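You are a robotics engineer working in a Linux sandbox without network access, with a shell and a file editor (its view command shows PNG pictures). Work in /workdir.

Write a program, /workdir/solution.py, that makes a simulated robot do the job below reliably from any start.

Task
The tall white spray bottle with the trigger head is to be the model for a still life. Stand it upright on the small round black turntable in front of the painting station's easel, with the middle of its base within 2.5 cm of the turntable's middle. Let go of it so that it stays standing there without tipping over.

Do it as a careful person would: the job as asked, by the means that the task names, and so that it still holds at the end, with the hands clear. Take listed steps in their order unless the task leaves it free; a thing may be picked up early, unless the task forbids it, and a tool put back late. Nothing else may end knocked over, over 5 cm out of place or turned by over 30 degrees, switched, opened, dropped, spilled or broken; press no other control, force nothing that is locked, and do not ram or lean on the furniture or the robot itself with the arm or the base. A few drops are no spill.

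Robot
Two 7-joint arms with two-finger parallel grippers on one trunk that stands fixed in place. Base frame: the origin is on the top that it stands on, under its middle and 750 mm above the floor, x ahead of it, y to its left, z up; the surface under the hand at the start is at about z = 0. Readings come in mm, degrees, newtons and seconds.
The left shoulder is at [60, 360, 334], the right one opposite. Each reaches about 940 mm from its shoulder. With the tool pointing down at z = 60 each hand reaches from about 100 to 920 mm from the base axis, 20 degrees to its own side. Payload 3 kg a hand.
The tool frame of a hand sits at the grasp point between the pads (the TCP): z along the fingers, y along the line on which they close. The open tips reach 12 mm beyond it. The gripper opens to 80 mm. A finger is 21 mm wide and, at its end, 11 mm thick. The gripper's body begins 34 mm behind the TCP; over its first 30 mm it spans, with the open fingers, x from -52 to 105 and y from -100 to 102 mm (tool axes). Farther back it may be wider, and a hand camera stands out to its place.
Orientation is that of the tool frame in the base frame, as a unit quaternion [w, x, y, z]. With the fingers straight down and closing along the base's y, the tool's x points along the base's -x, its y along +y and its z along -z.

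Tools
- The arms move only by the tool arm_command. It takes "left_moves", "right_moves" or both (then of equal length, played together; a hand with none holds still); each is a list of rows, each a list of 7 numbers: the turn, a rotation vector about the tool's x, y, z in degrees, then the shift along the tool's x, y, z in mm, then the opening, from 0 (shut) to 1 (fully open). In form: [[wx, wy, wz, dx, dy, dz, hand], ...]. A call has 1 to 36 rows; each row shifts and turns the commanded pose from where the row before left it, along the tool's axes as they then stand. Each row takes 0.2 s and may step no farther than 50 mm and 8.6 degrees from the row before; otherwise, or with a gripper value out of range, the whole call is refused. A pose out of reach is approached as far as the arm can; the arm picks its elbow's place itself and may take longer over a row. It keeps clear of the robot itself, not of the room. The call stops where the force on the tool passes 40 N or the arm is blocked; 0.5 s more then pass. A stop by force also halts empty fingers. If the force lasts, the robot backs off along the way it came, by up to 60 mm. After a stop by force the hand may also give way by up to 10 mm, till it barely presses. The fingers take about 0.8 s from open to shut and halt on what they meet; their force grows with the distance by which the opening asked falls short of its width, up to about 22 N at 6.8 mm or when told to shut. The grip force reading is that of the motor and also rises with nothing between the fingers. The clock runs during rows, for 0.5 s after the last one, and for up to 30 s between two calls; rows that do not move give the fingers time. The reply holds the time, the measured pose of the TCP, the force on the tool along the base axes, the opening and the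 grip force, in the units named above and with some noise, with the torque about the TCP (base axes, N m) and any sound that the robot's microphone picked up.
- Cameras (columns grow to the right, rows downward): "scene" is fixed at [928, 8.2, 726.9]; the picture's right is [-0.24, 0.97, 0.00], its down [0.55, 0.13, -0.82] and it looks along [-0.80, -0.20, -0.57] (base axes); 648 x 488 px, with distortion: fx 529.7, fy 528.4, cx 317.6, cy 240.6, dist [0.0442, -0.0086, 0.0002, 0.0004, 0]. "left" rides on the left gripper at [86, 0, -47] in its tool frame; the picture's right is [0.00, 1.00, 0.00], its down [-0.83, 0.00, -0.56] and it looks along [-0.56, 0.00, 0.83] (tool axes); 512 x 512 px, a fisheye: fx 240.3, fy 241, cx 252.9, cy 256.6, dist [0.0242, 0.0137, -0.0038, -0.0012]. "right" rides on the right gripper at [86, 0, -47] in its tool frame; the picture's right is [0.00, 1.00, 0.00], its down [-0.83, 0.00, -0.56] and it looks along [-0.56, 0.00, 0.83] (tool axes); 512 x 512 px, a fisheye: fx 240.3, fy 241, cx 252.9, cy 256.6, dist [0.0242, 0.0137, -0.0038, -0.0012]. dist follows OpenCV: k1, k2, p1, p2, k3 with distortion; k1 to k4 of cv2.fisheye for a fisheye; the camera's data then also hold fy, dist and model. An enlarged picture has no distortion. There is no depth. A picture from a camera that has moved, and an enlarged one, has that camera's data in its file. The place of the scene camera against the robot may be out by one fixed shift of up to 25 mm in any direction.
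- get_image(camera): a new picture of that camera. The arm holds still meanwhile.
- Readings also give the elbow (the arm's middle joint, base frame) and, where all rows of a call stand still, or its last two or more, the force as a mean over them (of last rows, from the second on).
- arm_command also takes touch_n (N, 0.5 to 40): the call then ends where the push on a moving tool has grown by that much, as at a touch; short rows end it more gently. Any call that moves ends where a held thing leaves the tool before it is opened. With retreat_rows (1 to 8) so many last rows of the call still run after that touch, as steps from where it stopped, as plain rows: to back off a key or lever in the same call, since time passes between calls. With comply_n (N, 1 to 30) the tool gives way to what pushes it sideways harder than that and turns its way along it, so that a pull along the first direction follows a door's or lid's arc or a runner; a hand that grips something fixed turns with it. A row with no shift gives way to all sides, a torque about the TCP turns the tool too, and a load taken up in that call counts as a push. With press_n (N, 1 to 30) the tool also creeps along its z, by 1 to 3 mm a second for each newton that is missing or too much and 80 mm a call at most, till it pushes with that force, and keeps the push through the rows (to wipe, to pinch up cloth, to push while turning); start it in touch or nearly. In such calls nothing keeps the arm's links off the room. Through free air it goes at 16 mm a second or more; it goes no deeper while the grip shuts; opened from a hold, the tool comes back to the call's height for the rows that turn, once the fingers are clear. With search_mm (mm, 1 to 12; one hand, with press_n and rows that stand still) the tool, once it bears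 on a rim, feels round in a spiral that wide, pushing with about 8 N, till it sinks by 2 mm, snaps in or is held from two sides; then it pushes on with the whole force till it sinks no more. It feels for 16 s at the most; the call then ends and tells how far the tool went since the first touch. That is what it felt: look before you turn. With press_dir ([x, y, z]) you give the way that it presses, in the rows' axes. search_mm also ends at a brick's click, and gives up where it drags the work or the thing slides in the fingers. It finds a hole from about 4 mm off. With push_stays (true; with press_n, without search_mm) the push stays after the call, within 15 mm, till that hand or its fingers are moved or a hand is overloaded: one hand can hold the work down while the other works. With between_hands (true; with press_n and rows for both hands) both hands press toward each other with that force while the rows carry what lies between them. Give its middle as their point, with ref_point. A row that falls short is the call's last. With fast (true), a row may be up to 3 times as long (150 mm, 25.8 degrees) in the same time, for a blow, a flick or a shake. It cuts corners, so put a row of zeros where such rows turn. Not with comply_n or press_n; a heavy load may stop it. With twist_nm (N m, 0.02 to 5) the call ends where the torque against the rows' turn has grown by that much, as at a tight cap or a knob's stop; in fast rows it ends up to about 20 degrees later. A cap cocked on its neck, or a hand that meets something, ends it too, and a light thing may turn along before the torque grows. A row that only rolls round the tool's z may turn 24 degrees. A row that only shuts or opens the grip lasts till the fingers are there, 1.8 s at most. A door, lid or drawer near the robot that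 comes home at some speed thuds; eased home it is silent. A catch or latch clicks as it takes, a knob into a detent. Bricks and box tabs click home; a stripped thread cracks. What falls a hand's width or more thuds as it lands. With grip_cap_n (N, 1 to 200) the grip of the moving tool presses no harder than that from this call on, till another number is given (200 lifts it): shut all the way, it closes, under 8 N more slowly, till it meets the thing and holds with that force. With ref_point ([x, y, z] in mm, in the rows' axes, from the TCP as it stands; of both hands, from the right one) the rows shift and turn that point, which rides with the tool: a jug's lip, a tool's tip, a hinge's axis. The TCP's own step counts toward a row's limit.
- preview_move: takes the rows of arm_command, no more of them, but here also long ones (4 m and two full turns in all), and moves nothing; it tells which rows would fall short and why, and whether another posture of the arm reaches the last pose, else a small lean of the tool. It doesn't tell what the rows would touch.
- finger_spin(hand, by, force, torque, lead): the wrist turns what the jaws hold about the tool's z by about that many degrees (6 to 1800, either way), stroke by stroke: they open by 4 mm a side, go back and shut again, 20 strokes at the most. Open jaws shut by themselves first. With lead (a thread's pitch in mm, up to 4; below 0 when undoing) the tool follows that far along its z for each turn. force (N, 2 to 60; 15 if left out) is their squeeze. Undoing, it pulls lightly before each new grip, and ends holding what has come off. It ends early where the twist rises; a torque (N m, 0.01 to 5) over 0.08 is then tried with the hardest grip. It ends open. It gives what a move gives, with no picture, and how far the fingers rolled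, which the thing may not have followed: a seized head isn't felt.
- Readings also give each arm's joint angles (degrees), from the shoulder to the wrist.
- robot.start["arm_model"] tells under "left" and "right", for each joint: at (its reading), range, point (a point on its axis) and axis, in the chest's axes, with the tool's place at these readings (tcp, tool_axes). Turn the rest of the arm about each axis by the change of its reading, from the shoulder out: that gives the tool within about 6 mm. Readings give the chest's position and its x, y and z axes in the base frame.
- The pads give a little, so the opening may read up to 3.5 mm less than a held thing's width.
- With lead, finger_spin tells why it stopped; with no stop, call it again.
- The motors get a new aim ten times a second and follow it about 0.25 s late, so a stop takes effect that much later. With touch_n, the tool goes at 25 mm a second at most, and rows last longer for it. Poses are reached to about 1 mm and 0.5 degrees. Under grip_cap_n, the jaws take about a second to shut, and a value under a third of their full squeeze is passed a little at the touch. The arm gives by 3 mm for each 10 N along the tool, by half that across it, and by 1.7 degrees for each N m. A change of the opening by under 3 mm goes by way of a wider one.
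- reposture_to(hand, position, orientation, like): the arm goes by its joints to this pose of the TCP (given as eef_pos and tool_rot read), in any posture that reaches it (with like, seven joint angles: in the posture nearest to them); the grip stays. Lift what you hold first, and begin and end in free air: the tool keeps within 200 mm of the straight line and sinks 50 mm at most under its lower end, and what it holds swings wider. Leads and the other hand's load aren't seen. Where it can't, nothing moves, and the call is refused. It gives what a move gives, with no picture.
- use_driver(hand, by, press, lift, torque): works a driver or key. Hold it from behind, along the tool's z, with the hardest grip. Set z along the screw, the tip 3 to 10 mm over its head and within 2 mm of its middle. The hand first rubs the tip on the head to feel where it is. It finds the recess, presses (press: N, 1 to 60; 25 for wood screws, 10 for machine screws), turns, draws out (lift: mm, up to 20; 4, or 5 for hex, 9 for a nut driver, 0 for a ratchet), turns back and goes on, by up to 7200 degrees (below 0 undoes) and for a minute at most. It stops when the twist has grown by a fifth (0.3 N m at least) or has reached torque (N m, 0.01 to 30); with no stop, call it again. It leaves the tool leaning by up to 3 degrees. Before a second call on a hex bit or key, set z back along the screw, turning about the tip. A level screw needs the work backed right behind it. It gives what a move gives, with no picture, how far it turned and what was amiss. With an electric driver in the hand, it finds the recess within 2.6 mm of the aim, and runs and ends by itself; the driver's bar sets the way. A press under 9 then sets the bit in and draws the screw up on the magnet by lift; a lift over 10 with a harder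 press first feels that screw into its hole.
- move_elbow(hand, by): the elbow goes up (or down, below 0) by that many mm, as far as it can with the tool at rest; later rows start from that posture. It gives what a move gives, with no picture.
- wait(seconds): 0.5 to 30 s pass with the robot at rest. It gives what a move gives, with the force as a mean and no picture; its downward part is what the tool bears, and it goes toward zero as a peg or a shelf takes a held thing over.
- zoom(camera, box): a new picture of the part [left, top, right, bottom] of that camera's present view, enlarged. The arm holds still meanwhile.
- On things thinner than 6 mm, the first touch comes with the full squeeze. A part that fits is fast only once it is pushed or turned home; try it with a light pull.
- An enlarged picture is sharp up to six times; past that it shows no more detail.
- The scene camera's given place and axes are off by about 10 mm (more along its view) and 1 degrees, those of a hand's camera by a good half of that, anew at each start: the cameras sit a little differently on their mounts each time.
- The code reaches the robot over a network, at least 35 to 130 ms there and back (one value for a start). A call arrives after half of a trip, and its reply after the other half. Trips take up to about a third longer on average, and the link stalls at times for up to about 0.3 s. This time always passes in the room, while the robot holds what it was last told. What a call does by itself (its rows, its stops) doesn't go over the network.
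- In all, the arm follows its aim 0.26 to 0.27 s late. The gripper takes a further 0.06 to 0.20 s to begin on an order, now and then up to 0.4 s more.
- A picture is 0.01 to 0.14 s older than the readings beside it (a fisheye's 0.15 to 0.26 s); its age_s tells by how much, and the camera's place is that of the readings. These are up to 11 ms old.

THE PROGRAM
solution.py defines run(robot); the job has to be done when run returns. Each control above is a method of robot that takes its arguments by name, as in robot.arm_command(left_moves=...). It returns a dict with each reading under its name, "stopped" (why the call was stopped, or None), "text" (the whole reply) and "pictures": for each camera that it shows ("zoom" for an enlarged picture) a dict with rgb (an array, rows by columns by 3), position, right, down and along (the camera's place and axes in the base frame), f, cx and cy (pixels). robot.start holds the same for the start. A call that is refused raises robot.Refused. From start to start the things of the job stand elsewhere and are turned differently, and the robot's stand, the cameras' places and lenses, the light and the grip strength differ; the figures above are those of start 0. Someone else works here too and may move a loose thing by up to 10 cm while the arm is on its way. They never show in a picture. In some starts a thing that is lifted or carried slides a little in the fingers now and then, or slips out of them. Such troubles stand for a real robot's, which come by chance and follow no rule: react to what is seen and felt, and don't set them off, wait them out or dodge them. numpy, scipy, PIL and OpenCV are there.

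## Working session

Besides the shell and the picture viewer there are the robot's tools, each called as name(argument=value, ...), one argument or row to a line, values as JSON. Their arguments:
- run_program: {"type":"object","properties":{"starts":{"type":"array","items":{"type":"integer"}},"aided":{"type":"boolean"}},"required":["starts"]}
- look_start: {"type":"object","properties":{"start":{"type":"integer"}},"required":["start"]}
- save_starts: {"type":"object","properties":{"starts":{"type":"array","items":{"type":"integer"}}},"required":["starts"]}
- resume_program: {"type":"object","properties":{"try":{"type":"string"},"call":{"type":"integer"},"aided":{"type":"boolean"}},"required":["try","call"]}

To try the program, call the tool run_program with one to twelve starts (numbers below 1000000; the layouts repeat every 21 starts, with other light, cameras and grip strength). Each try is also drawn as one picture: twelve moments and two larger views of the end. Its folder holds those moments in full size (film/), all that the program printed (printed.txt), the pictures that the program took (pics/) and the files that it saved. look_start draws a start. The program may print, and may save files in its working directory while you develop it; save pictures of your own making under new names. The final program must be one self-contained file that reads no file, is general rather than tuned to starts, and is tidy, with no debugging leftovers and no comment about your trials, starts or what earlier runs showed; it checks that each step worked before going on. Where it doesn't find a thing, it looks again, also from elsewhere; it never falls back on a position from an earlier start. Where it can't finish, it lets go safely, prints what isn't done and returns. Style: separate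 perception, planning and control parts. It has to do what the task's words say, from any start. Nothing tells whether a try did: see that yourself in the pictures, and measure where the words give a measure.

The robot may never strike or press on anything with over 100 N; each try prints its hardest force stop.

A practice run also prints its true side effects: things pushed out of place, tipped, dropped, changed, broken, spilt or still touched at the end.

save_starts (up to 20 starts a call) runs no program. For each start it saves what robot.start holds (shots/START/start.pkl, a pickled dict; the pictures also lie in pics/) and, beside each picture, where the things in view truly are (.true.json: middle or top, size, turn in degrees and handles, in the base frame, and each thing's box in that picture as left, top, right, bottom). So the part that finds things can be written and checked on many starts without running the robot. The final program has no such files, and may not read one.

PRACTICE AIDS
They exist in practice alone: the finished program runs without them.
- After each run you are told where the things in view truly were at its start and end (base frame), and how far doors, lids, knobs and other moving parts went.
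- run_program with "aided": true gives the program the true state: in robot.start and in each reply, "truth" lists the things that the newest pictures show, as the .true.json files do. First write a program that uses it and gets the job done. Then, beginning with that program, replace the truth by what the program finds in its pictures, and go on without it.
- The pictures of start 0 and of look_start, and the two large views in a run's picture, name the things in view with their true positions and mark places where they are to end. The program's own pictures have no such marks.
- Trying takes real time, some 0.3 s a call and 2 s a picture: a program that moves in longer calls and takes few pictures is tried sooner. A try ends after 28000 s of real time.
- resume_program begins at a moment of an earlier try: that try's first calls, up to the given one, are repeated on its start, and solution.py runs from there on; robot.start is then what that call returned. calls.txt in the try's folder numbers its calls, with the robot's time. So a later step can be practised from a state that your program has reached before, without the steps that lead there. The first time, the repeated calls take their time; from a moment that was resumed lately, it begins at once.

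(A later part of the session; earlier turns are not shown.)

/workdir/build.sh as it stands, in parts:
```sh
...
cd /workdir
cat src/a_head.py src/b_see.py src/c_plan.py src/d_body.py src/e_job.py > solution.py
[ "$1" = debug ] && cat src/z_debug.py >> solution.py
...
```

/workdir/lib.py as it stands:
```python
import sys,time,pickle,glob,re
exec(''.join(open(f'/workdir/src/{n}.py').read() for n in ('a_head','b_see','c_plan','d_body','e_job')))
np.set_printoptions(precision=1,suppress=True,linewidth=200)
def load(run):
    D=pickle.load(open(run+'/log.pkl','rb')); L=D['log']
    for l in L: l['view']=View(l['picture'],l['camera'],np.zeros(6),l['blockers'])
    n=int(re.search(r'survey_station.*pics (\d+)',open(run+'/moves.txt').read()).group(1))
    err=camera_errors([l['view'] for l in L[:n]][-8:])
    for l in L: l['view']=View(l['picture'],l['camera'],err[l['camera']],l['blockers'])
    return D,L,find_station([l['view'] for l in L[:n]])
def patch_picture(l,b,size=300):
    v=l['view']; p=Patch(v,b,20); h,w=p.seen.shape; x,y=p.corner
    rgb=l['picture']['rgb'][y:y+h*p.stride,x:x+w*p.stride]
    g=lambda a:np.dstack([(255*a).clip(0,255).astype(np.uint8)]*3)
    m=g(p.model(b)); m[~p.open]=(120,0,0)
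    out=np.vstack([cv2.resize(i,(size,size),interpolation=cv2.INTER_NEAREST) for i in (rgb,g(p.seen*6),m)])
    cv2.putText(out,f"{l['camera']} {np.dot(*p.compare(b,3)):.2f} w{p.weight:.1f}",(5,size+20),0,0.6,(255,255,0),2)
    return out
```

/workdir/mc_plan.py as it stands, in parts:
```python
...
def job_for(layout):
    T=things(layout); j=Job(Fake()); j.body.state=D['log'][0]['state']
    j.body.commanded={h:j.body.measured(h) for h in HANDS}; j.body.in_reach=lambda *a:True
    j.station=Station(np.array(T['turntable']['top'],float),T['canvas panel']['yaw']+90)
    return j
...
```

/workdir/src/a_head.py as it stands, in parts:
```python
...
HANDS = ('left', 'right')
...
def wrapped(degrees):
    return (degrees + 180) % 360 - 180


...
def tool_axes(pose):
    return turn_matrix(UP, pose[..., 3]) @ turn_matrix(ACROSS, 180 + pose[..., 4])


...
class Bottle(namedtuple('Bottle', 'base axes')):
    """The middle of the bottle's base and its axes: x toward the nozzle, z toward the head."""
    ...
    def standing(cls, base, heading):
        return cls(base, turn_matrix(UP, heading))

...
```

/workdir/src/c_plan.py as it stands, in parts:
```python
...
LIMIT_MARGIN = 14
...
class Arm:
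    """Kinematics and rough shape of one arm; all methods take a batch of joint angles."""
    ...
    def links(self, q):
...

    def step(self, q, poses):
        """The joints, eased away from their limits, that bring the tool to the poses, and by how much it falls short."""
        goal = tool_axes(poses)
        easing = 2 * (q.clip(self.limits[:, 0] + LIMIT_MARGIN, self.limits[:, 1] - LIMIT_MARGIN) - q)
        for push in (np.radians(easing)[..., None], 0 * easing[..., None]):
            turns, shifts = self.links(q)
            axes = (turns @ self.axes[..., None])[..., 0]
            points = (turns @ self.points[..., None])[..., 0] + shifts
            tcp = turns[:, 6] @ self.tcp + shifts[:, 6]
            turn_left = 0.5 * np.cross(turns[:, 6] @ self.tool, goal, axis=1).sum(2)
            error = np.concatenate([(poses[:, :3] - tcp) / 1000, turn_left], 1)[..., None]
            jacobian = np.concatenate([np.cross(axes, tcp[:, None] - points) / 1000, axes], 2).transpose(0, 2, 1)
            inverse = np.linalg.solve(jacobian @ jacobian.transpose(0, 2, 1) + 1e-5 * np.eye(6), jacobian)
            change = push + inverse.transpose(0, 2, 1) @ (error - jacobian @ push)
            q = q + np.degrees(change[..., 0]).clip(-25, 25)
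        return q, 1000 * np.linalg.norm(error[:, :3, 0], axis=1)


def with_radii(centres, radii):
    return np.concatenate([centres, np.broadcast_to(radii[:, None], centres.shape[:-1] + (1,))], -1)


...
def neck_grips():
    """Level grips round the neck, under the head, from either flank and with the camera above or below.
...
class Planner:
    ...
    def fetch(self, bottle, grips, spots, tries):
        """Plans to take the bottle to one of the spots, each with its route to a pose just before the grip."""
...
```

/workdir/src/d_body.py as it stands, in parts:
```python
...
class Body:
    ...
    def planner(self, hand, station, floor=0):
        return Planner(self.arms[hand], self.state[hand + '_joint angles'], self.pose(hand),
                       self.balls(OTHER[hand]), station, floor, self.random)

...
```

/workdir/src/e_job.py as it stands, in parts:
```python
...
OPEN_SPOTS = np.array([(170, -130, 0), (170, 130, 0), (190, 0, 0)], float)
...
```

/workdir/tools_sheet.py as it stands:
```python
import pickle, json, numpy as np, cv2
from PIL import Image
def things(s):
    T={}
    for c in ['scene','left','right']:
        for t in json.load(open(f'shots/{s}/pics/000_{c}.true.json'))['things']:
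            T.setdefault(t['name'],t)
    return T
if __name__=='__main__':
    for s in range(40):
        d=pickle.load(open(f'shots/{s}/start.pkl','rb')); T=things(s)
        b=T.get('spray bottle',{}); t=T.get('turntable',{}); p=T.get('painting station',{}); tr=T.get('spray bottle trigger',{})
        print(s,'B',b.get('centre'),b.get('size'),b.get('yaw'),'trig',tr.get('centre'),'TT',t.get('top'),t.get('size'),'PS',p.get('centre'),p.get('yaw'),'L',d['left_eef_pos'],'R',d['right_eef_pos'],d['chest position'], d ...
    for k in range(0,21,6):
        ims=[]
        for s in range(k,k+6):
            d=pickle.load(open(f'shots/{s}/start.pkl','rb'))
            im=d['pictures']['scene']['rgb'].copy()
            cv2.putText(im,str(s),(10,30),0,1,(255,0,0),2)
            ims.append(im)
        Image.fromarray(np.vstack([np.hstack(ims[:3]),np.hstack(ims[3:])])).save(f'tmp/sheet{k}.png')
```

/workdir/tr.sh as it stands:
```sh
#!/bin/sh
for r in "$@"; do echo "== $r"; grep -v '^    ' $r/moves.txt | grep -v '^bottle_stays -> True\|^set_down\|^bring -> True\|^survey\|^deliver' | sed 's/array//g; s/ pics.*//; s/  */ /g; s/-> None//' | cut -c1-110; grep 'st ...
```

run_program(
  starts=[140,161,127,130,135,137,139,141],
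)

```text
start 140: the program ran to its end; ended at 242 s after 169 calls; force stops 0; side effects: none; picture: runs/034_start140/film.png
truly, at the start (base frame, mm): spray bottle middle [-109.0, -79.0, 135.0], turned -90.0 degrees; turntable top [386.0, 118.0, 65.0], turned -90.0 degrees; canvas panel middle [577.0, 71.0, 220.0], turned -105.0 degrees; painting station middle [494.0, 42.0, 182.0], turned -105.0 degrees; black turntable middle [386.0, 118.0, 63.0], turned to -0.0 degrees (shut 0.0, open 360.0); rinse glass middle [335.0, -74.0, 29.0], turned -105.0 degrees; paint brush middle [527.0, -177.0, 3.0], turned 18.0 degrees
truly, at the end (base frame, mm): spray bottle middle [386.0, 117.0, 200.0], turned 146.0 degrees; turntable top [386.0, 118.0, 65.0], turned -90.0 degrees; spray bottle trigger middle [416.0, 97.0, 290.0], turned to -0.0 degrees (shut 0.0, open 20.0)
truly, parts that move: black turntable turns from 0 (shut) to 360 (open) degrees: -0 at the start, -0 to 0.7 on the way, 0.2 at the end; black selector knob turns from 0 (shut) to 280 (open) degrees: 160 at the start, 160 to 160 on the way, 160 at the end; spray bottle trigger turns from 0 (shut) to 20 (open) degrees: -0 at the start, -0 to -0 on the way, -0 at the end
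Done: the spray bottle stands in the middle of the turntable.

start 161: the program ran to its end; ended at 249 s after 179 calls; force stops 0; side effects: none; picture: runs/034_start161/film.png
truly, at the start (base frame, mm): spray bottle middle [-109.0, -79.0, 135.0], turned -90.0 degrees; turntable top [386.0, 118.0, 65.0], turned -90.0 degrees; black selector knob middle [644.0, -39.0, 320.0], turned to 160.0 degrees (shut 0.0, open 280.0); canvas panel middle [577.0, 71.0, 220.0], turned -105.0 degrees; painting station middle [494.0, 42.0, 182.0], turned -105.0 degrees; paint brush middle [527.0, -177.0, 3.0], turned 18.0 degrees; black turntable middle [386.0, 118.0, 63.0], turned to -0.0 degrees (shut 0.0, open 360.0)
truly, at the end (base frame, mm): spray bottle middle [381.0, 121.0, 200.0], turned -78.0 degrees; spray bottle trigger middle [373.0, 156.0, 290.0], turned to -0.0 degrees (shut 0.0, open 20.0)
truly, parts that move: black selector knob turns from 0 (shut) to 280 (open) degrees: 160 at the start, 160 to 160 on the way, 160 at the end; black turntable turns from 0 (shut) to 360 (open) degrees: -0 at the start, -0 to 1.5 on the way, 1.5 at the end; spray bottle trigger turns from 0 (shut) to 20 (open) degrees: -0 at the start, -0 to -0 on the way, -0 at the end; white jog knob turns from -90 (shut) to 90 (open) degrees: -0 at the start, -0 to -0 on the way, -0 at the end; red start button slides from 0 (shut) to 3 (open) mm: -0 at the start, -0 to -0 on the way, -0 at the end
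Done: the spray bottle stands in the middle of the turntable.

start 127: the program ran to its end; ended at 274 s after 209 calls; force stops 0; side effects: none; picture: runs/034_start127/film.png
truly, at the start (base frame, mm): spray bottle middle [13.0, -149.0, 135.0], turned -90.0 degrees; turntable top [436.0, -82.0, 65.0], turned -90.0 degrees; canvas panel middle [627.0, -129.0, 220.0], turned -105.0 degrees; black turntable middle [436.0, -82.0, 63.0], turned to -0.0 degrees (shut 0.0, open 360.0); painting station middle [544.0, -158.0, 182.0], turned -105.0 degrees; white jog knob middle [655.0, -225.0, 118.0], turned to -0.0 degrees (shut -90.0, open 90.0); red start button middle [682.0, -240.0, 111.0], slid to -0.0 (shut 0.0, open 3.0); rinse glass middle [385.0, -274.0, 29.0], turned -105.0 degrees
truly, at the end (base frame, mm): spray bottle middle [437.0, -80.0, 200.0], turned -175.0 degrees; turntable top [436.0, -82.0, 65.0], turned -89.0 degrees; spray bottle trigger middle [474.0, -77.0, 290.0], turned to -0.0 degrees (shut 0.0, open 20.0)
truly, parts that move: black turntable turns from 0 (shut) to 360 (open) degrees: -0 at the start, -0 to 0.6 on the way, 0.6 at the end; white jog knob turns from -90 (shut) to 90 (open) degrees: -0 at the start, -0 to -0 on the way, -0 at the end; red start button slides from 0 (shut) to 3 (open) mm: -0 at the start, -0 to -0 on the way, -0 at the end; spray bottle trigger turns from 0 (shut) to 20 (open) degrees: -0 at the start, -0 to -0 on the way, -0 at the end; black selector knob turns from 0 (shut) to 280 (open) degrees: 160 at the start, 160 to 160 on the way, 160 at the end
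Done: the spray bottle stands in the middle of the turntable.

start 130: the program ran to its end; ended at 261 s after 207 calls; force stops 0; side effects: none; picture: runs/034_start130/film.png
truly, at the start (base frame, mm): spray bottle middle [-14.0, -183.0, 135.0], turned -90.0 degrees; turntable top [436.0, 168.0, 65.0], turned -90.0 degrees; canvas panel middle [627.0, 121.0, 220.0], turned -105.0 degrees; red start button middle [682.0, 10.0, 111.0], slid to -0.0 (shut 0.0, open 3.0); painting station middle [544.0, 92.0, 182.0], turned -105.0 degrees; black turntable middle [436.0, 168.0, 63.0], turned to -0.0 degrees (shut 0.0, open 360.0); rinse glass middle [385.0, -24.0, 29.0], turned -105.0 degrees; paint brush middle [577.0, -127.0, 3.0], turned 18.0 degrees
truly, at the end (base frame, mm): spray bottle middle [435.0, 171.0, 200.0], turned 179.0 degrees; turntable top [436.0, 168.0, 65.0], turned -95.0 degrees; spray bottle trigger middle [471.0, 171.0, 290.0], turned to -0.0 degrees (shut 0.0, open 20.0)
truly, parts that move: red start button slides from 0 (shut) to 3 (open) mm: -0 at the start, -0 to -0 on the way, -0 at the end; black turntable turns from 0 (shut) to 360 (open) degrees: -0 at the start, -4.9 to -0 on the way, -4.9 at the end; spray bottle trigger turns from 0 (shut) to 20 (open) degrees: -0 at the start, -0 to -0 on the way, -0 at the end
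Done: the spray bottle stands in the middle of the turntable.

start 135: the program ran to its end; ended at 167 s after 114 calls; force stops 0; side effects: none; picture: runs/034_start135/film.png
truly, at the start (base frame, mm): spray bottle middle [57.0, -149.0, 135.0], turned -90.0 degrees; turntable top [436.0, 18.0, 65.0], turned -90.0 degrees; canvas panel middle [627.0, -29.0, 220.0], turned -105.0 degrees; painting station middle [544.0, -58.0, 182.0], turned -105.0 degrees; white jog knob middle [655.0, -125.0, 118.0], turned to -0.0 degrees (shut -90.0, open 90.0); rinse glass middle [385.0, -174.0, 29.0], turned -105.0 degrees; paint brush middle [577.0, -277.0, 3.0], turned 18.0 degrees; black turntable middle [436.0, 18.0, 63.0], turned to -0.0 degrees (shut 0.0, open 360.0); red start button middle [682.0, -140.0, 111.0], slid to -0.0 (shut 0.0, open 3.0)
truly, at the end (base frame, mm): spray bottle middle [439.0, 19.0, 200.0], turned 171.0 degrees; turntable top [436.0, 18.0, 65.0], turned -90.0 degrees
truly, parts that move: white jog knob turns from -90 (shut) to 90 (open) degrees: -0 at the start, -0 to -0 on the way, -0 at the end; black turntable turns from 0 (shut) to 360 (open) degrees: -0 at the start, -0 to 0.2 on the way, 0.2 at the end; red start button slides from 0 (shut) to 3 (open) mm: -0 at the start, -0 to -0 on the way, -0 at the end; spray bottle trigger turns from 0 (shut) to 20 (open) degrees: -0 at the start, -0 to -0 on the way, -0 at the end; black selector knob turns from 0 (shut) to 280 (open) degrees: 160 at the start, 160 to 160 on the way, 160 at the end
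Done: the spray bottle stands in the middle of the turntable.

start 137: the program ran to its end; ended at 276 s after 186 calls; force stops 0; side effects: none; picture: runs/034_start137/film.png
truly, at the start (base frame, mm): spray bottle middle [-19.0, -190.0, 135.0], turned -90.0 degrees; turntable top [436.0, 118.0, 65.0], turned -90.0 degrees; black selector knob middle [694.0, -39.0, 320.0], turned to 160.0 degrees (shut 0.0, open 280.0); canvas panel middle [627.0, 71.0, 220.0], turned -105.0 degrees; white jog knob middle [655.0, -25.0, 118.0], turned to -0.0 degrees (shut -90.0, open 90.0); red start button middle [682.0, -40.0, 111.0], slid to -0.0 (shut 0.0, open 3.0); painting station middle [544.0, 42.0, 182.0], turned -105.0 degrees; paint brush middle [577.0, -177.0, 3.0], turned 18.0 degrees; black turntable middle [436.0, 118.0, 63.0], turned to -0.0 degrees (shut 0.0, open 360.0); rinse glass middle [385.0, -74.0, 29.0], turned -105.0 degrees
truly, at the end (base frame, mm): spray bottle middle [437.0, 123.0, 200.0], turned -111.0 degrees; spray bottle trigger middle [451.0, 157.0, 290.0], turned to -0.0 degrees (shut 0.0, open 20.0)
truly, parts that move: black selector knob turns from 0 (shut) to 280 (open) degrees: 160 at the start, 160 to 160 on the way, 160 at the end; white jog knob turns from -90 (shut) to 90 (open) degrees: -0 at the start, -0 to -0 on the way, -0 at the end; red start button slides from 0 (shut) to 3 (open) mm: -0 at the start, -0 to -0 on the way, -0 at the end; black turntable turns from 0 (shut) to 360 (open) degrees: -0 at the start, -0 to 0.5 on the way, 0.1 at the end; spray bottle trigger turns from 0 (shut) to 20 (open) degrees: -0 at the start, -0 to -0 on the way, -0 at the end
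Done: the spray bottle stands in the middle of the turntable.

start 139: the program ran to its end; ended at 275 s after 204 calls; force stops 0; side effects: none; picture: runs/034_start139/film.png
truly, at the start (base frame, mm): spray bottle middle [83.0, -176.0, 135.0], turned -90.0 degrees; turntable top [436.0, 168.0, 65.0], turned -90.0 degrees; black selector knob middle [694.0, 11.0, 320.0], turned to 160.0 degrees (shut 0.0, open 280.0); canvas panel middle [627.0, 121.0, 220.0], turned -105.0 degrees; red start button middle [682.0, 10.0, 111.0], slid to -0.0 (shut 0.0, open 3.0); white jog knob middle [655.0, 25.0, 118.0], turned to -0.0 degrees (shut -90.0, open 90.0); painting station middle [544.0, 92.0, 182.0], turned -105.0 degrees; paint brush middle [577.0, -127.0, 3.0], turned 18.0 degrees; black turntable middle [436.0, 168.0, 63.0], turned to -0.0 degrees (shut 0.0, open 360.0)
truly, at the end (base frame, mm): spray bottle middle [434.0, 174.0, 200.0], turned -7.0 degrees; turntable top [436.0, 168.0, 65.0], turned -89.0 degrees; spray bottle trigger middle [398.0, 179.0, 290.0], turned to -0.0 degrees (shut 0.0, open 20.0)
truly, parts that move: black selector knob turns from 0 (shut) to 280 (open) degrees: 160 at the start, 160 to 160 on the way, 160 at the end; red start button slides from 0 (shut) to 3 (open) mm: -0 at the start, -0 to -0 on the way, -0 at the end; white jog knob turns from -90 (shut) to 90 (open) degrees: -0 at the start, -0 to -0 on the way, -0 at the end; black turntable turns from 0 (shut) to 360 (open) degrees: -0 at the start, -0 to 0.6 on the way, 0.6 at the end; spray bottle trigger turns from 0 (shut) to 20 (open) degrees: -0 at the start, -0 to -0 on the way, -0 at the end
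Done: the spray bottle stands in the middle of the turntable.

start 141: the program ran to its end; ended at 258 s after 213 calls; force stops 0; side effects: none; picture: runs/034_start141/film.png
truly, at the start (base frame, mm): spray bottle middle [41.0, -183.0, 135.0], turned -90.0 degrees; turntable top [436.0, -182.0, 65.0], turned -90.0 degrees; canvas panel middle [627.0, -229.0, 220.0], turned -105.0 degrees; black selector knob middle [694.0, -339.0, 320.0], turned to 160.0 degrees (shut 0.0, open 280.0); black turntable middle [436.0, -182.0, 63.0], turned to -0.0 degrees (shut 0.0, open 360.0); painting station middle [544.0, -258.0, 182.0], turned -105.0 degrees; white jog knob middle [655.0, -325.0, 118.0], turned to -0.0 degrees (shut -90.0, open 90.0); rinse glass middle [385.0, -374.0, 29.0], turned -105.0 degrees
truly, at the end (base frame, mm): spray bottle middle [437.0, -182.0, 200.0], turned -168.0 degrees; turntable top [436.0, -182.0, 65.0], turned -89.0 degrees; spray bottle trigger middle [473.0, -174.0, 290.0], turned to -0.0 degrees (shut 0.0, open 20.0)
truly, parts that move: black selector knob turns from 0 (shut) to 280 (open) degrees: 160 at the start, 160 to 160 on the way, 160 at the end; black turntable turns from 0 (shut) to 360 (open) degrees: -0 at the start, -0.1 to 1.1 on the way, 1.1 at the end; white jog knob turns from -90 (shut) to 90 (open) degrees: -0 at the start, -0 to -0 on the way, -0 at the end; spray bottle trigger turns from 0 (shut) to 20 (open) degrees: -0 at the start, -0 to -0 on the way, -0 at the end
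Done: the spray bottle stands in the middle of the turntable.
```

```bash
cd /workdir && ./tr.sh runs/034_*
```

```text
== runs/034_start127
locate_bottle  B[ 12.8 -153. 0. ] 89 [97. 84. 97. 95.]
plan -> right head turn 180 tilt -24 cost 19 B[ 12.8 -153. 0. ] 89 
take -> True B[ 12.6 -152.2 0. ] 89 
withdraw  B[ 169.9 -132.2 0. ] 83 
locate_bottle  B[ 169.9 -130.7 0. ] 84 [94. 89.]
plan -> right neck turn -105 tilt 90 cost 19 B[ 169.9 -130.7 0. ] 84 
take -> True B[ 170.2 -130.4 0. ] 83 
withdraw  B[436.3 -80.8 66. ] 8 
locate_bottle  B[436.4 -79.6 66. ] 5 [92. 90.]
== runs/034_start130
locate_bottle  B[ -15.3 -186.6 0. ] 91 [96. 94. 97.]
plan -> right head turn 180 tilt -24 cost 22 B[ -15.3 -186.6 0. ] 91 
take -> True B[ -13.6 -186.8 0. ] 90 
withdraw  B[ 169.6 -129.5 0. ] 69 
locate_bottle  B[ 168.5 -129.7 0. ] 71 [97. 93.]
plan -> right neck turn -105 tilt 90 cost 19 B[ 168.5 -129.7 0. ] 71 
take -> True B[ 170.8 -125.4 0. ] 72 
withdraw  B[434.2 172.6 66. ] -3 
locate_bottle  B[431.7 173.1 66. ] -0 [92. 82.]
== runs/034_start135
locate_bottle  B[ 56.4 -152.5 0. ] 90 [95. 93. 96. 97.]
plan -> right neck turn 83 tilt -84 cost 36 B[ 56.4 -152.5 0. ] 90 
take -> True B[ 59.4 -151.9 0. ] 91 
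withdraw  B[436.7 18.9 66. ] -10 
locate_bottle  B[437.4 21.9 66. ] -9 [92. 87.]
== runs/034_start137
locate_bottle  B[ -18.7 -195. 0. ] 89 [96. 93. 95.]
plan -> right head turn 180 tilt -24 cost 23 B[ -18.7 -195. 0. ] 89 
take -> True B[ -18.1 -193.8 0. ] 89 
withdraw  B[ 171.8 -131.5 0. ] 35 
locate_bottle  B[ 171.6 -130.9 0. ] 35 [92. 86.]
plan -> left head turn 180 tilt 0 cost 16 B[ 171.6 -130.9 0. ] 35 
take -> True B[ 171.3 -131.7 0. ] 35 
withdraw  B[436.2 119.2 66. ] 69 
locate_bottle  B[437. 121.5 66. ] 69 [90. 28. 96.]
== runs/034_start139
locate_bottle  B[ 82.2 -179.5 0. ] 90 [97. 94. 97. 97.]
plan -> right head turn 180 tilt -24 cost 21 B[ 82.2 -179.5 0. ] 90 
take -> True B[ 82.2 -179.6 0. ] 89 
withdraw  B[ 167.5 -128.3 0. ] 93 
locate_bottle  B[ 168.2 -127.5 0. ] 95 [97. 88.]
plan -> left neck turn -105 tilt 90 cost 20 B[ 168.2 -127.5 0. ] 95 
take -> True B[ 168.2 -127.2 0. ] 96 
withdraw  B[435.4 171.1 66. ] 167 
locate_bottle  B[435.6 175.6 66. ] 171 [93. 91.]
== runs/034_start140
locate_bottle  B[-108.9 -82. 0. ] 90 [96. 94. 95.]
plan -> right head turn 0 tilt -15 cost 54 B[-108.9 -82. 0. ] 90 
take -> True B[-109.5 -82.1 0. ] 90 
withdraw  B[ 169.9 -131.3 0. ] -36 
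locate_bottle  B[ 169.5 -130.6 0. ] -37 [92. 89.]
plan -> left neck turn 105 tilt 90 cost 20 B[ 169.5 -130.6 0. ] -37 
take -> True B[ 170.7 -132.8 0. ] -36 
withdraw  B[383.1 117.3 66. ] -24 
locate_bottle  B[382.6 120.1 66. ] -34 [86. 90.]
== runs/034_start141
locate_bottle  B[ 38.6 -186.8 0. ] 89 [96. 92. 99.]
plan -> right head turn 180 tilt -24 cost 24 B[ 38.6 -186.8 0. ] 89 
take -> True B[ 40.5 -186.3 0. ] 89 
withdraw  B[ 169.2 -129.3 0. ] 67 
locate_bottle  B[ 168.6 -130.6 0. ] 69 [91. 87.]
plan -> right neck turn -105 tilt 90 cost 18 B[ 168.6 -130.6 0. ] 69 
take -> True B[ 169.1 -126.3 0. ] 69 
withdraw  B[ 436. -180.8 66. ] 10 
locate_bottle  B[ 433.8 -181.3 66. ] 15 [94. 95.]
== runs/034_start161
locate_bottle  B[-110.2 -83.1 0. ] 91 [97. 94. 97.]
plan -> right head turn 0 tilt -15 cost 53 B[-110.2 -83.1 0. ] 91 
take -> True B[-110.1 -83.6 0. ] 90 
withdraw  B[ 170.1 -131.7 0. ] -35 
locate_bottle  B[ 169.8 -131.8 0. ] -36 [93. 88.]
plan -> right neck turn 105 tilt 90 cost 23 B[ 169.8 -131.8 0. ] -36 
take -> True B[ 170.3 -134.2 0. ] -36 
withdraw  B[382.4 118.1 66. ] 103 
locate_bottle  B[378.8 118.4 66. ] 99 [95. 87.]
```

```bash
cd /workdir && for r in runs/034_*; do echo == $r; grep -B3 '^take' $r/moves.txt | cut -c1-170 | grep -v '^--' | sed 's/  */ /g' | grep -v '^take'; done; echo; sed -n '/^withdraw/,$p' runs/034_start137/moves.txt | tail -32 | cut -c1-200
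```

```text
== runs/034_start127
bottle_stays -> True B[ 12.6 -152.2 0. ] 89 [98. 97.] pics 37 cpu 0
 139.7 r [ 13. -148. 259. -91. -24.] err [ 0.1 1. -0.4] [-0.7, -0.2, -0.1] 47.0 [ 92. -42. 7. 164. 8. 81. -176.] 
 141.7 r [ 13. -148. 258. -91. -24.] err [ 0. 1. -0.3] [-0.8, 0.2, 0.2] 40.1 [ 92. -41. 7. 165. 8. 80. -176.] 
bottle_stays -> True B[ 170.2 -130.4 0. ] 83 [97. 96.] pics 71 cpu 0
 225.0 r [ 170. -130. 184. -22. 90.] err [-0.1 1.7 -0.2] [-0.3, 0.3, 0.2] 46.6 [-24. 19. 46. 154. 41. 90. 19.] 
 227.4 r [ 168. -130. 195. -22. 90.] err [0.6 0.9 0.1] [-0.1, -0.6, -0.4] 39.7 [-24. 16. 47. 154. 43. 93. 19.] 
== runs/034_start130
bottle_stays -> True B[ -13.6 -186.8 0. ] 90 [97. 99.] pics 36 cpu 0
 124.5 r [ -14. -183. 259. -90. -24.] err [-1.4 -1.4 1.2] [-0.4, -0.5, -0.7] 47.1 [ 100. -49. 6. 169. 10. 84. -170.] 
 126.5 r [ -14. -183. 258. -90. -24.] err [-1.1 -1. 2.5] [-0.7, 0.0, -0.1] 40.1 [ 100. -49. 6. 169. 10. 84. -170.] 
bottle_stays -> True B[ 170.8 -125.4 0. ] 72 [98. 97.] pics 76 cpu 0
 214.3 r [ 170. -125. 184. -33. 90.] err [ 1.4 0.5 -0.9] [0.6, -0.3, 0.5] 46.7 [-19. 13. 39. 159. 52. 90. 14.] 
 216.7 r [ 169. -124. 195. -33. 90.] err [ 0.8 0.7 -0.5] [-0.2, -1.4, -1.1] 39.6 [-19. 10. 40. 159. 53. 92. 14.] 
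== runs/034_start135
bottle_stays -> True B[ 59.4 -151.9 0. ] 91 [96.] pics 32 cpu 0
 120.2 r [ 63. -152. 184. 174. -84.] err [-0. -0.6 0.7] [0.3, -0.3, -0.8] 47.0 [ 77. 2. -36. 165. 48. 94. -171.] 
 123.2 r [ 61. -152. 195. 174. -84.] err [-0.1 -0.3 0.2] [-0.3, 0.3, 0.5] 40.4 [ 77. -1. -36. 166. 47. 94. -168.] 
== runs/034_start137
bottle_stays -> True B[ -18.1 -193.8 0. ] 89 [97. 99.] pics 36 cpu 0
 127.1 r [ -18. -190. 259. -91. -24.] err [0.9 0.9 0.5] [-0.1, -0.2, 0.2] 47.0 [ 78. -56. 29. 168. 24. 90. -184.] 
 129.1 r [ -18. -190. 258. -91. -24.] err [1.5 0. 0.3] [-1.2, 0.6, 0.1] 39.8 [ 78. -56. 29. 169. 24. 90. -184.] 
bottle_stays -> True B[ 171.3 -131.7 0. ] 35 [99.] pics 56 cpu 0
 218.9 l [ 171. -132. 255. -145. 0.] err [-1.1 1.7 2.2] [-0.2, 0.9, -0.4] 46.8 [ 43. -3. 34. 133. 2. 49. -69.] 
 220.9 l [ 171. -132. 254. -145. 0.] err [-0.2 1. 1.4] [-0.3, 0.3, -0.2] 40.1 [ 43. -2. 34. 133. 2. 49. -69.] 
== runs/034_start139
bottle_stays -> True B[ 82.2 -179.6 0. ] 89 [98.] pics 46 cpu 0
 143.4 r [ 82. -176. 259. -91. -24.] err [-0.2 -0.3 0.7] [-0.7, 0.0, -0.6] 47.0 [ 82. -49. 3. 169. 0. 84. -185.] 
 145.5 r [ 82. -176. 258. -91. -24.] err [-0.1 -0.3 0.8] [-1.4, 0.3, -0.4] 39.9 [ 82. -49. 3. 169. 0. 84. -185.] 
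bottle_stays -> True B[ 168.2 -127.2 0. ] 96 [98. 91.] pics 74 cpu 0
 227.3 l [ 168. -127. 184. -9. 90.] err [-1.1 1.8 -1. ] [0.1, 1.3, 0.0] 47.0 [ 23. 50. 39. 103. 35. 99. 43.] 
 229.7 l [ 166. -127. 195. -9. 90.] err [-1.6 1.8 -0.4] [0.1, 0.1, -0.3] 40.1 [ 23. 49. 40. 104. 36. 100. 43.] 
== runs/034_start140
bottle_stays -> True B[-109.5 -82.1 0. ] 90 [98.] pics 22 cpu 0
 106.2 r [-109. -82. 255. 90. -15.] err [ 0.1 -0.5 -0. ] [0.9, -0.4, -0.7] 47.0 [ 66. -82. 65. 167. 68. 73. -13.] 
 108.2 r [-109. -82. 254. 90. -15.] err [-0.2 -1. -0.2] [0.1, -0.2, -0.4] 40.1 [ 66. -82. 65. 167. 68. 73. -13.] 
bottle_stays -> True B[ 170.7 -132.8 0. ] -36 [95. 93.] pics 52 cpu 0
 195.9 l [ 171. -133. 184. 69. 90.] err [ 3.1 -0.2 -0.9] [-0.6, -0.7, -0.2] 46.8 [ 9. 23. 49. 149. 122. 67. 4.] 
 198.4 l [ 170. -135. 195. 69. 90.] err [3.2 0.3 0.2] [-0.6, 0.4, -0.1] 40.3 [ 9. 20. 50. 149. 123. 67. 6.] 
== runs/034_start141
bottle_stays -> True B[ 40.5 -186.3 0. ] 89 [98. 99.] pics 40 cpu 0
 125.3 r [ 41. -182. 259. -91. -24.] err [-0.2 0.2 0.7] [-0.8, -0.2, -0.1] 46.9 [ 91. -51. 3. 170. 4. 85. -178.] 
 127.3 r [ 41. -182. 258. -91. -24.] err [-0. 0. -0.2] [-0.3, -0.4, 0.5] 40.4 [ 91. -51. 3. 170. 4. 85. -178.] 
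bottle_stays -> True B[ 169.1 -126.3 0. ] 69 [94. 95.] pics 80 cpu 0
 213.3 r [ 169. -126. 184. -36. 90.] err [ 0.7 -0.1 -0.9] [-0.4, -0.7, -0.6] 47.0 [-26. 13. 44. 161. 53. 88. 13.] 
 215.6 r [ 168. -125. 195. -36. 90.] err [ 0.1 -0.4 -1.3] [0.2, 1.2, -0.9] 39.8 [-26. 10. 45. 161. 54. 91. 14.] 
== runs/034_start161
bottle_stays -> True B[-110.1 -83.6 0. ] 90 [98.] pics 22 cpu 0
 106.5 r [-110. -84. 255. 90. -15.] err [-0.7 0.9 -0.4] [0.2, 0.0, 0.2] 46.7 [ 67. -80. 65. 167. 66. 71. -12.] 
 108.5 r [-110. -84. 254. 90. -15.] err [ 0.2 0.2 -0.2] [-0.1, 0.1, 0.1] 40.0 [ 67. -80. 65. 167. 66. 71. -12.] 
bottle_stays -> True B[ 170.3 -134.2 0. ] -36 [95. 88.] pics 58 cpu 0
 197.2 r [ 170. -135. 184. 69. 90.] err [-1.2 1.3 1.3] [-0.6, -0.5, 0.3] 46.7 [ 54. 27. 12. 127. -4. 117. 4.] 
 199.6 r [ 170. -136. 195. 69. 90.] err [-0.8 1.2 0.3] [0.3, 0.5, 0.2] 39.7 [ 54. 26. 12. 128. -4. 118. 4.] 

bottle_stays -> True B[ 171.3 -131.7    0. ] 35 [97. 95.] pics 52 cpu 0
    214.1 l [ 171. -132.  298. -145.    0.] err [ 0.2  1.4 -0.1] [0.1, 1.2, -0.3] 66.1 [ 43.  -6.  34. 130.   4.  55. -71.] 
bottle_stays -> True B[ 171.3 -131.7    0. ] 35 [97. 95.] pics 54 cpu 0
    216.5 l [ 171. -132.  256. -145.    0.] err [-0.4  1.   1.4] [0.1, -1.4, 1.2] 66.1 [ 43.  -3.  34. 133.   2.  49. -69.] 
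bottle_stays -> True B[ 171.3 -131.7    0. ] 35 [99.] pics 56 cpu 0
    218.9 l [ 171. -132.  255. -145.    0.] err [-1.1  1.7  2.2] [-0.2, 0.9, -0.4] 46.8 [ 43.  -3.  34. 133.   2.  49. -69.] 
    220.9 l [ 171. -132.  254. -145.    0.] err [-0.2  1.   1.4] [-0.3, 0.3, -0.2] 40.1 [ 43.  -2.  34. 133.   2.  49. -69.] 
take -> True B[ 171.3 -131.7    0. ] 35  pics 56 cpu 2
    225.6 l [ 171. -132.  355. -145.   -0.] err [0.1 0.3 2.3] [1.3, 0.3, -7.6] 23.8 [ 43. -10.  33. 124.   6.  64. -72.] 
    227.6 l [ 206. -105.  375. -153.   -0.] err [-0.6  0.8 -0.5] [0.1, -0.1, -8.3] 23.8 [ 42. -14.  28. 126.   7.  67. -86.] 
    231.8 l [ 373.   79.  375. -123.   -0.] err [-0.2  0.7  0.8] [0.1, 0.3, -8.3] 23.8 [ 29. -25.  12. 137.   6.  67. -85.] 
    234.0 l [ 436.  120.  355. -111.   -0.] err [-0.3  1.4  1.1] [-0.4, -0.8, -7.7] 23.8 [ 23. -19.   8. 135.   3.  64. -81.] 
bring -> True B[ 171.3 -131.7    0. ] 35  pics 56 cpu 1
    236.7 l [ 436.  120.  310. -111.   -0.] err [ 0.9  0.2 10.3] [0.6, -0.6, -5.3] 23.8 [ 23. -17.   9. 138.   3.  58. -81.] stopped in row 11 (left hand): the force on the tool changed by as much as 
    237.9 l [ 437.  120.  275. -111.   -0.] err [-0.3  0.9 44.9] [-0.7, -0.9, -5.3] 23.8 [ 23. -17.   9. 138.   3.  58. -81.] stopped in row 3 (left hand): the force on the tool changed by as much as 
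set_down -> None B[ 171.3 -131.7    0. ] 35  pics 56 cpu 0
    239.9 l [ 437.  121.  322. -111.   -0.] err [-0.2 -0.1 -0.1] [0.0, -0.3, 0.4] 40.0 [ 23. -17.   9. 138.   3.  58. -81.] 
    241.9 l [ 437.  121.  322. -111.   -0.] err [-0.3 -0.2  0.6] [-0.4, 0.6, -0.2] 47.0 [ 23. -17.   9. 138.   3.  58. -81.] 
    246.0 l [ 437.  121.  405. -111.   -0.] err [-1.5 -1.1 -1.2] [-0.2, -0.1, 0.0] 65.7 [ 23. -21.   8. 130.   3.  71. -81.] 
deliver -> None B[436.2 119.2  66. ] 69  pics 56 cpu 1
    251.6 l [ 437.  121.  405. -111.   -0.] err [-0.3 -0.3 -0.2] [-0.1, 0.4, -0.3] 65.7 [ 23. -20.   8. 129.   3.  71. -81.] 
    253.7 l [354. 226. 472. -88.  -5.] err [ 0.9 -2.6  1.4] [0.1, 0.2, -0.2] 65.7 [ 18. -44.   3. 138.   7.  84. -68.] 
    255.9 l [270. 330. 540. -65. -10.] err [ 0.  -2.2  1.5] [-0.6, -0.3, 0.4] 65.7 [  8. -62.  -3. 137.   5. 100. -58.] 
    256.9 l [270. 330. 540. -65. -10.] err [-0.5 -1.3  0.5] [-0.2, -0.5, -0.7] 65.7 [  8. -63.  -4. 137.   5. 100. -58.] 
withdraw -> None B[436.2 119.2  66. ] 69  pics 58 cpu 4
    262.6 l [293. 283. 550. -82. -15.] err [-1.6 -2.2  0.5] [0.5, -0.4, -0.7] 65.7 [ 16. -57.  -5. 134.  10.  97. -67.] 
    264.4 l [ 320.  230.  560. -100.  -20.] err [-0.4 -2.   0.4] [-0.4, 0.1, -0.7] 65.7 [ 25. -48.  -7. 128.  14.  95. -78.] 
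    265.4 l [ 320.  230.  560. -100.  -20.] err [-1.2 -2.3  0.6] [0.3, 1.0, -0.4] 65.7 [ 25. -48.  -7. 128.  14.  95. -78.] 
    273.4 l [298. 276. 552. -82. -15.] err [-1.7 -2.7  0.2] [-0.6, 0.4, 0.1] 65.7 [ 17. -56.  -4. 133.  10.  96. -66.] 
    275.2 l [270. 330. 542. -65. -10.] err [-1.6 -3.2  1.1] [-1.0, 0.1, -0.3] 65.7 [  8. -62.  -4. 136.   5. 101. -57.] 
    276.1 l [270. 330. 540. -65. -10.] err [-1.8 -3.2  1.5] [-0.5, 0.0, -0.2] 65.7 [  8. -63.  -4. 137.   5. 101. -57.] 
locate_bottle -> None B[437.  121.5  66. ] 69 [90. 28. 96.] pics 61 cpu 10
```

View /workdir/runs/034_start137/film.png

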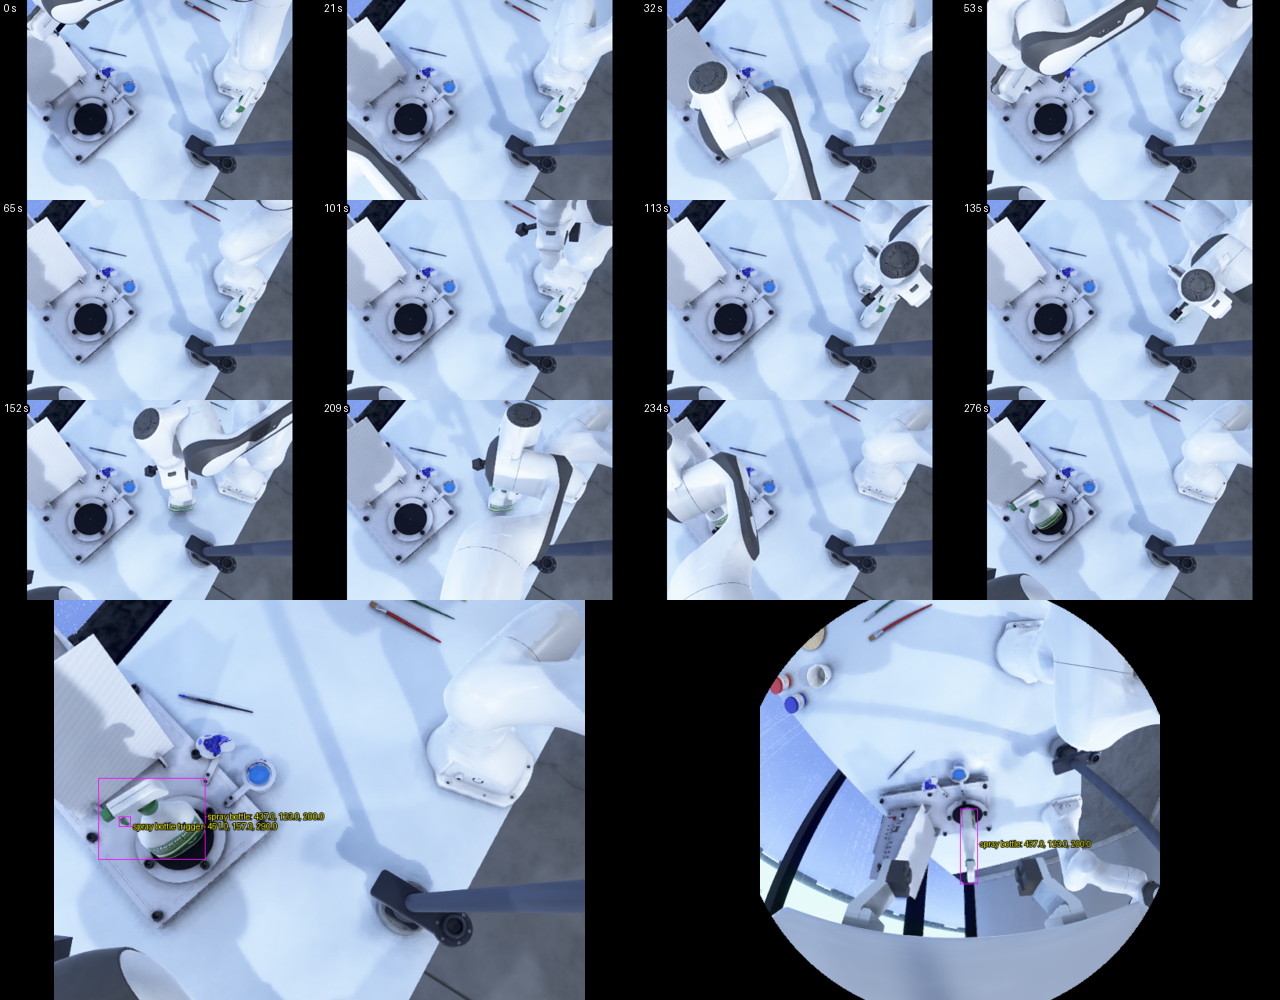

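```bash
cd /workdir && cat > feas_open.py <<'EOF'
exec(open('mc_plan.py').read().split("if __name__")[0])
for layout in map(int,sys.argv[1:]):
    j=job_for(layout); print('layout',layout,j.station.centre,j.station.heading)
    for spot in OPEN_SPOTS[:1]:
        line=[]
        for h in range(-180,180,20):
            b=Bottle.standing(spot,h); c=[]
            for hand in HANDS:
                ps=j.body.planner(hand,j.station).fetch(b,list(neck_grips()),j.station.centre[None],60)
                c.append(f'{min(p.cost for p in ps):.0f}' if ps else '-')
            line.append(f'{h}:'+'/'.join(c))
        print(spot,' '.join(line),flush=True)
EOF
export OMP_NUM_THREADS=1 OPENBLAS_NUM_THREADS=1; (timeout 560 python feas_open.py 11 14 1 > tmp/a.txt 2>&1 &) ; timeout 560 python feas_open.py 4 15 9; sleep 10; cat tmp/a.txt
```

```text
layout 4 [436. 168.  65.] -15.0
[ 170. -130.    0.] -180:28/23 -160:-/21 -140:24/19 -120:22/19 -100:21/19 -80:21/20 -60:20/21 -40:26/21 -20:30/23 0:-/24 20:-/- 40:-/- 60:-/19 80:22/19 100:20/19 120:20/19 140:19/20 160:22/21
layout 15 [ 436. -182.   65.] -15.0
[ 170. -130.    0.] -180:26/17 -160:-/19 -140:25/17 -120:22/19 -100:20/19 -80:18/19 -60:18/18 -40:24/17 -20:28/19 0:-/22 20:-/- 40:-/- 60:-/17 80:23/18 100:21/20 120:18/19 140:18/18 160:20/18
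layout 9 [436.  18.  65.] -15.0
[ 170. -130.    0.] -180:26/18 -160:-/19 -140:23/18 -120:21/17 -100:23/21 -80:20/19 -60:19/20 -40:24/18 -20:32/19 0:-/23 20:-/- 40:-/- 60:-/19 80:21/17 100:22/19 120:21/19 140:19/20 160:20/19
layout 11 [436. 118.  65.] -15.0
[ 170. -130.    0.] -180:27/22 -160:-/21 -140:24/19 -120:21/18 -100:21/19 -80:19/20 -60:19/21 -40:25/21 -20:30/21 0:-/24 20:-/- 40:-/- 60:-/19 80:21/18 100:20/19 120:21/21 140:19/20 160:21/21
layout 14 [386. 118.  65.] -15.0
[ 170. -130.    0.] -180:28/22 -160:-/20 -140:24/18 -120:22/18 -100:25/20 -80:22/25 -60:21/21 -40:31/21 -20:47/22 0:-/28 20:-/- 40:-/- 60:-/18 80:22/17 100:23/18 120:32/21 140:20/21 160:22/21
layout 1 [436. -82.  65.] -15.0
[ 170. -130.    0.] -180:26/17 -160:-/19 -140:27/17 -120:23/19 -100:20/20 -80:18/21 -60:19/19 -40:24/18 -20:27/19 0:-/24 20:-/- 40:-/- 60:-/18 80:23/16 100:22/20 120:20/21 140:17/20 160:20/17
```

```bash
cd /workdir && cp src/c_plan.py tmp/c_plan_034.py && python - <<'EOF'
p='src/c_plan.py'; s=open(p).read()
old=s[s.index("    def step(self, q, poses):"):s.index("def with_radii")]
new='''    def step(self, q, poses):
        """Nearby joints, eased away from their limits, that bring the tool to the poses; and how far it falls short."""
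        goal = tool_axes(poses)
        q = q + 2 * (q.clip(self.limits[:, 0] + LIMIT_MARGIN, self.limits[:, 1] - LIMIT_MARGIN) - q)
        for _ in range(2):
            turns, shifts = self.links(q)
            axes = (turns @ self.axes[..., None])[..., 0]
            points = (turns @ self.points[..., None])[..., 0] + shifts
            tcp = turns[:, 6] @ self.tcp + shifts[:, 6]
            turn_left = 0.5 * np.cross(turns[:, 6] @ self.tool, goal, axis=1).sum(2)
            error = np.concatenate([(poses[:, :3] - tcp) / 1000, turn_left], 1)
            jacobian = np.concatenate([np.cross(axes, tcp[:, None] - points) / 1000, axes], 2)
            gram = jacobian.transpose(0, 2, 1) @ jacobian + 1e-5 * np.eye(6)
            q = q + np.degrees(jacobian @ np.linalg.solve(gram, error[..., None]))[..., 0].clip(-25, 25)
        return q, 1000 * np.linalg.norm(error[:, :3], axis=1)


'''
open('tmp/c_plan_simple.py','w').write(s.replace(old,new))
EOF
cat > cmp_step.py <<'EOF'
exec(open('lib.py').read())
segs=pickle.load(open('tmp/segs.pkl','rb'))
stepA=Arm.step
ns=dict(globals()); exec(open('tmp/c_plan_simple.py').read(),ns); stepB=ns['Arm'].step
ns=dict(globals()); exec(open('old/src_032/c_plan.py').read(),ns); step0=ns['Arm'].step
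def sim(s,f):
    arm,a,q,b,qb,run=s; a=a.copy(); a[3]=b[3]+wrapped(a[3]-b[3]); d=b-a
    n=max(int(np.ceil(max(np.linalg.norm(d[:3]),3*np.abs(d[3:]).max())/25)),1); q=q[None]; sh=0
    for i in range(n): q,short=f(arm,q,(a+d*(i+1)/n)[None]); sh=max(sh,short[0])
    return np.abs(q[0]-qb).max(),sh
def margin(s): return min(np.minimum(q-s[0].limits[:,0],s[0].limits[:,1]-q).min() for q in (s[2],s[4]))
near=[s for s in segs if margin(s)<20]; print(len(near))
for f in (step0,stepA,stepB):
    r=np.array([sim(s,f) for s in near]); print(np.sqrt((r[:,0]**2).mean()).round(2),r[:,0].max().round(1),'short>6:',(r[:,1]>6).sum(),np.percentile(r[:,1],[50,90,99]))
EOF
python cmp_step.py
```

```text
583
1.64 18.6 short>6: 0 [0.8 1.6 3.7]
1.37 18.3 short>6: 0 [0.8 1.6 3.7]
1.35 17.7 short>6: 114 [ 1.  11.8 19.8]
```

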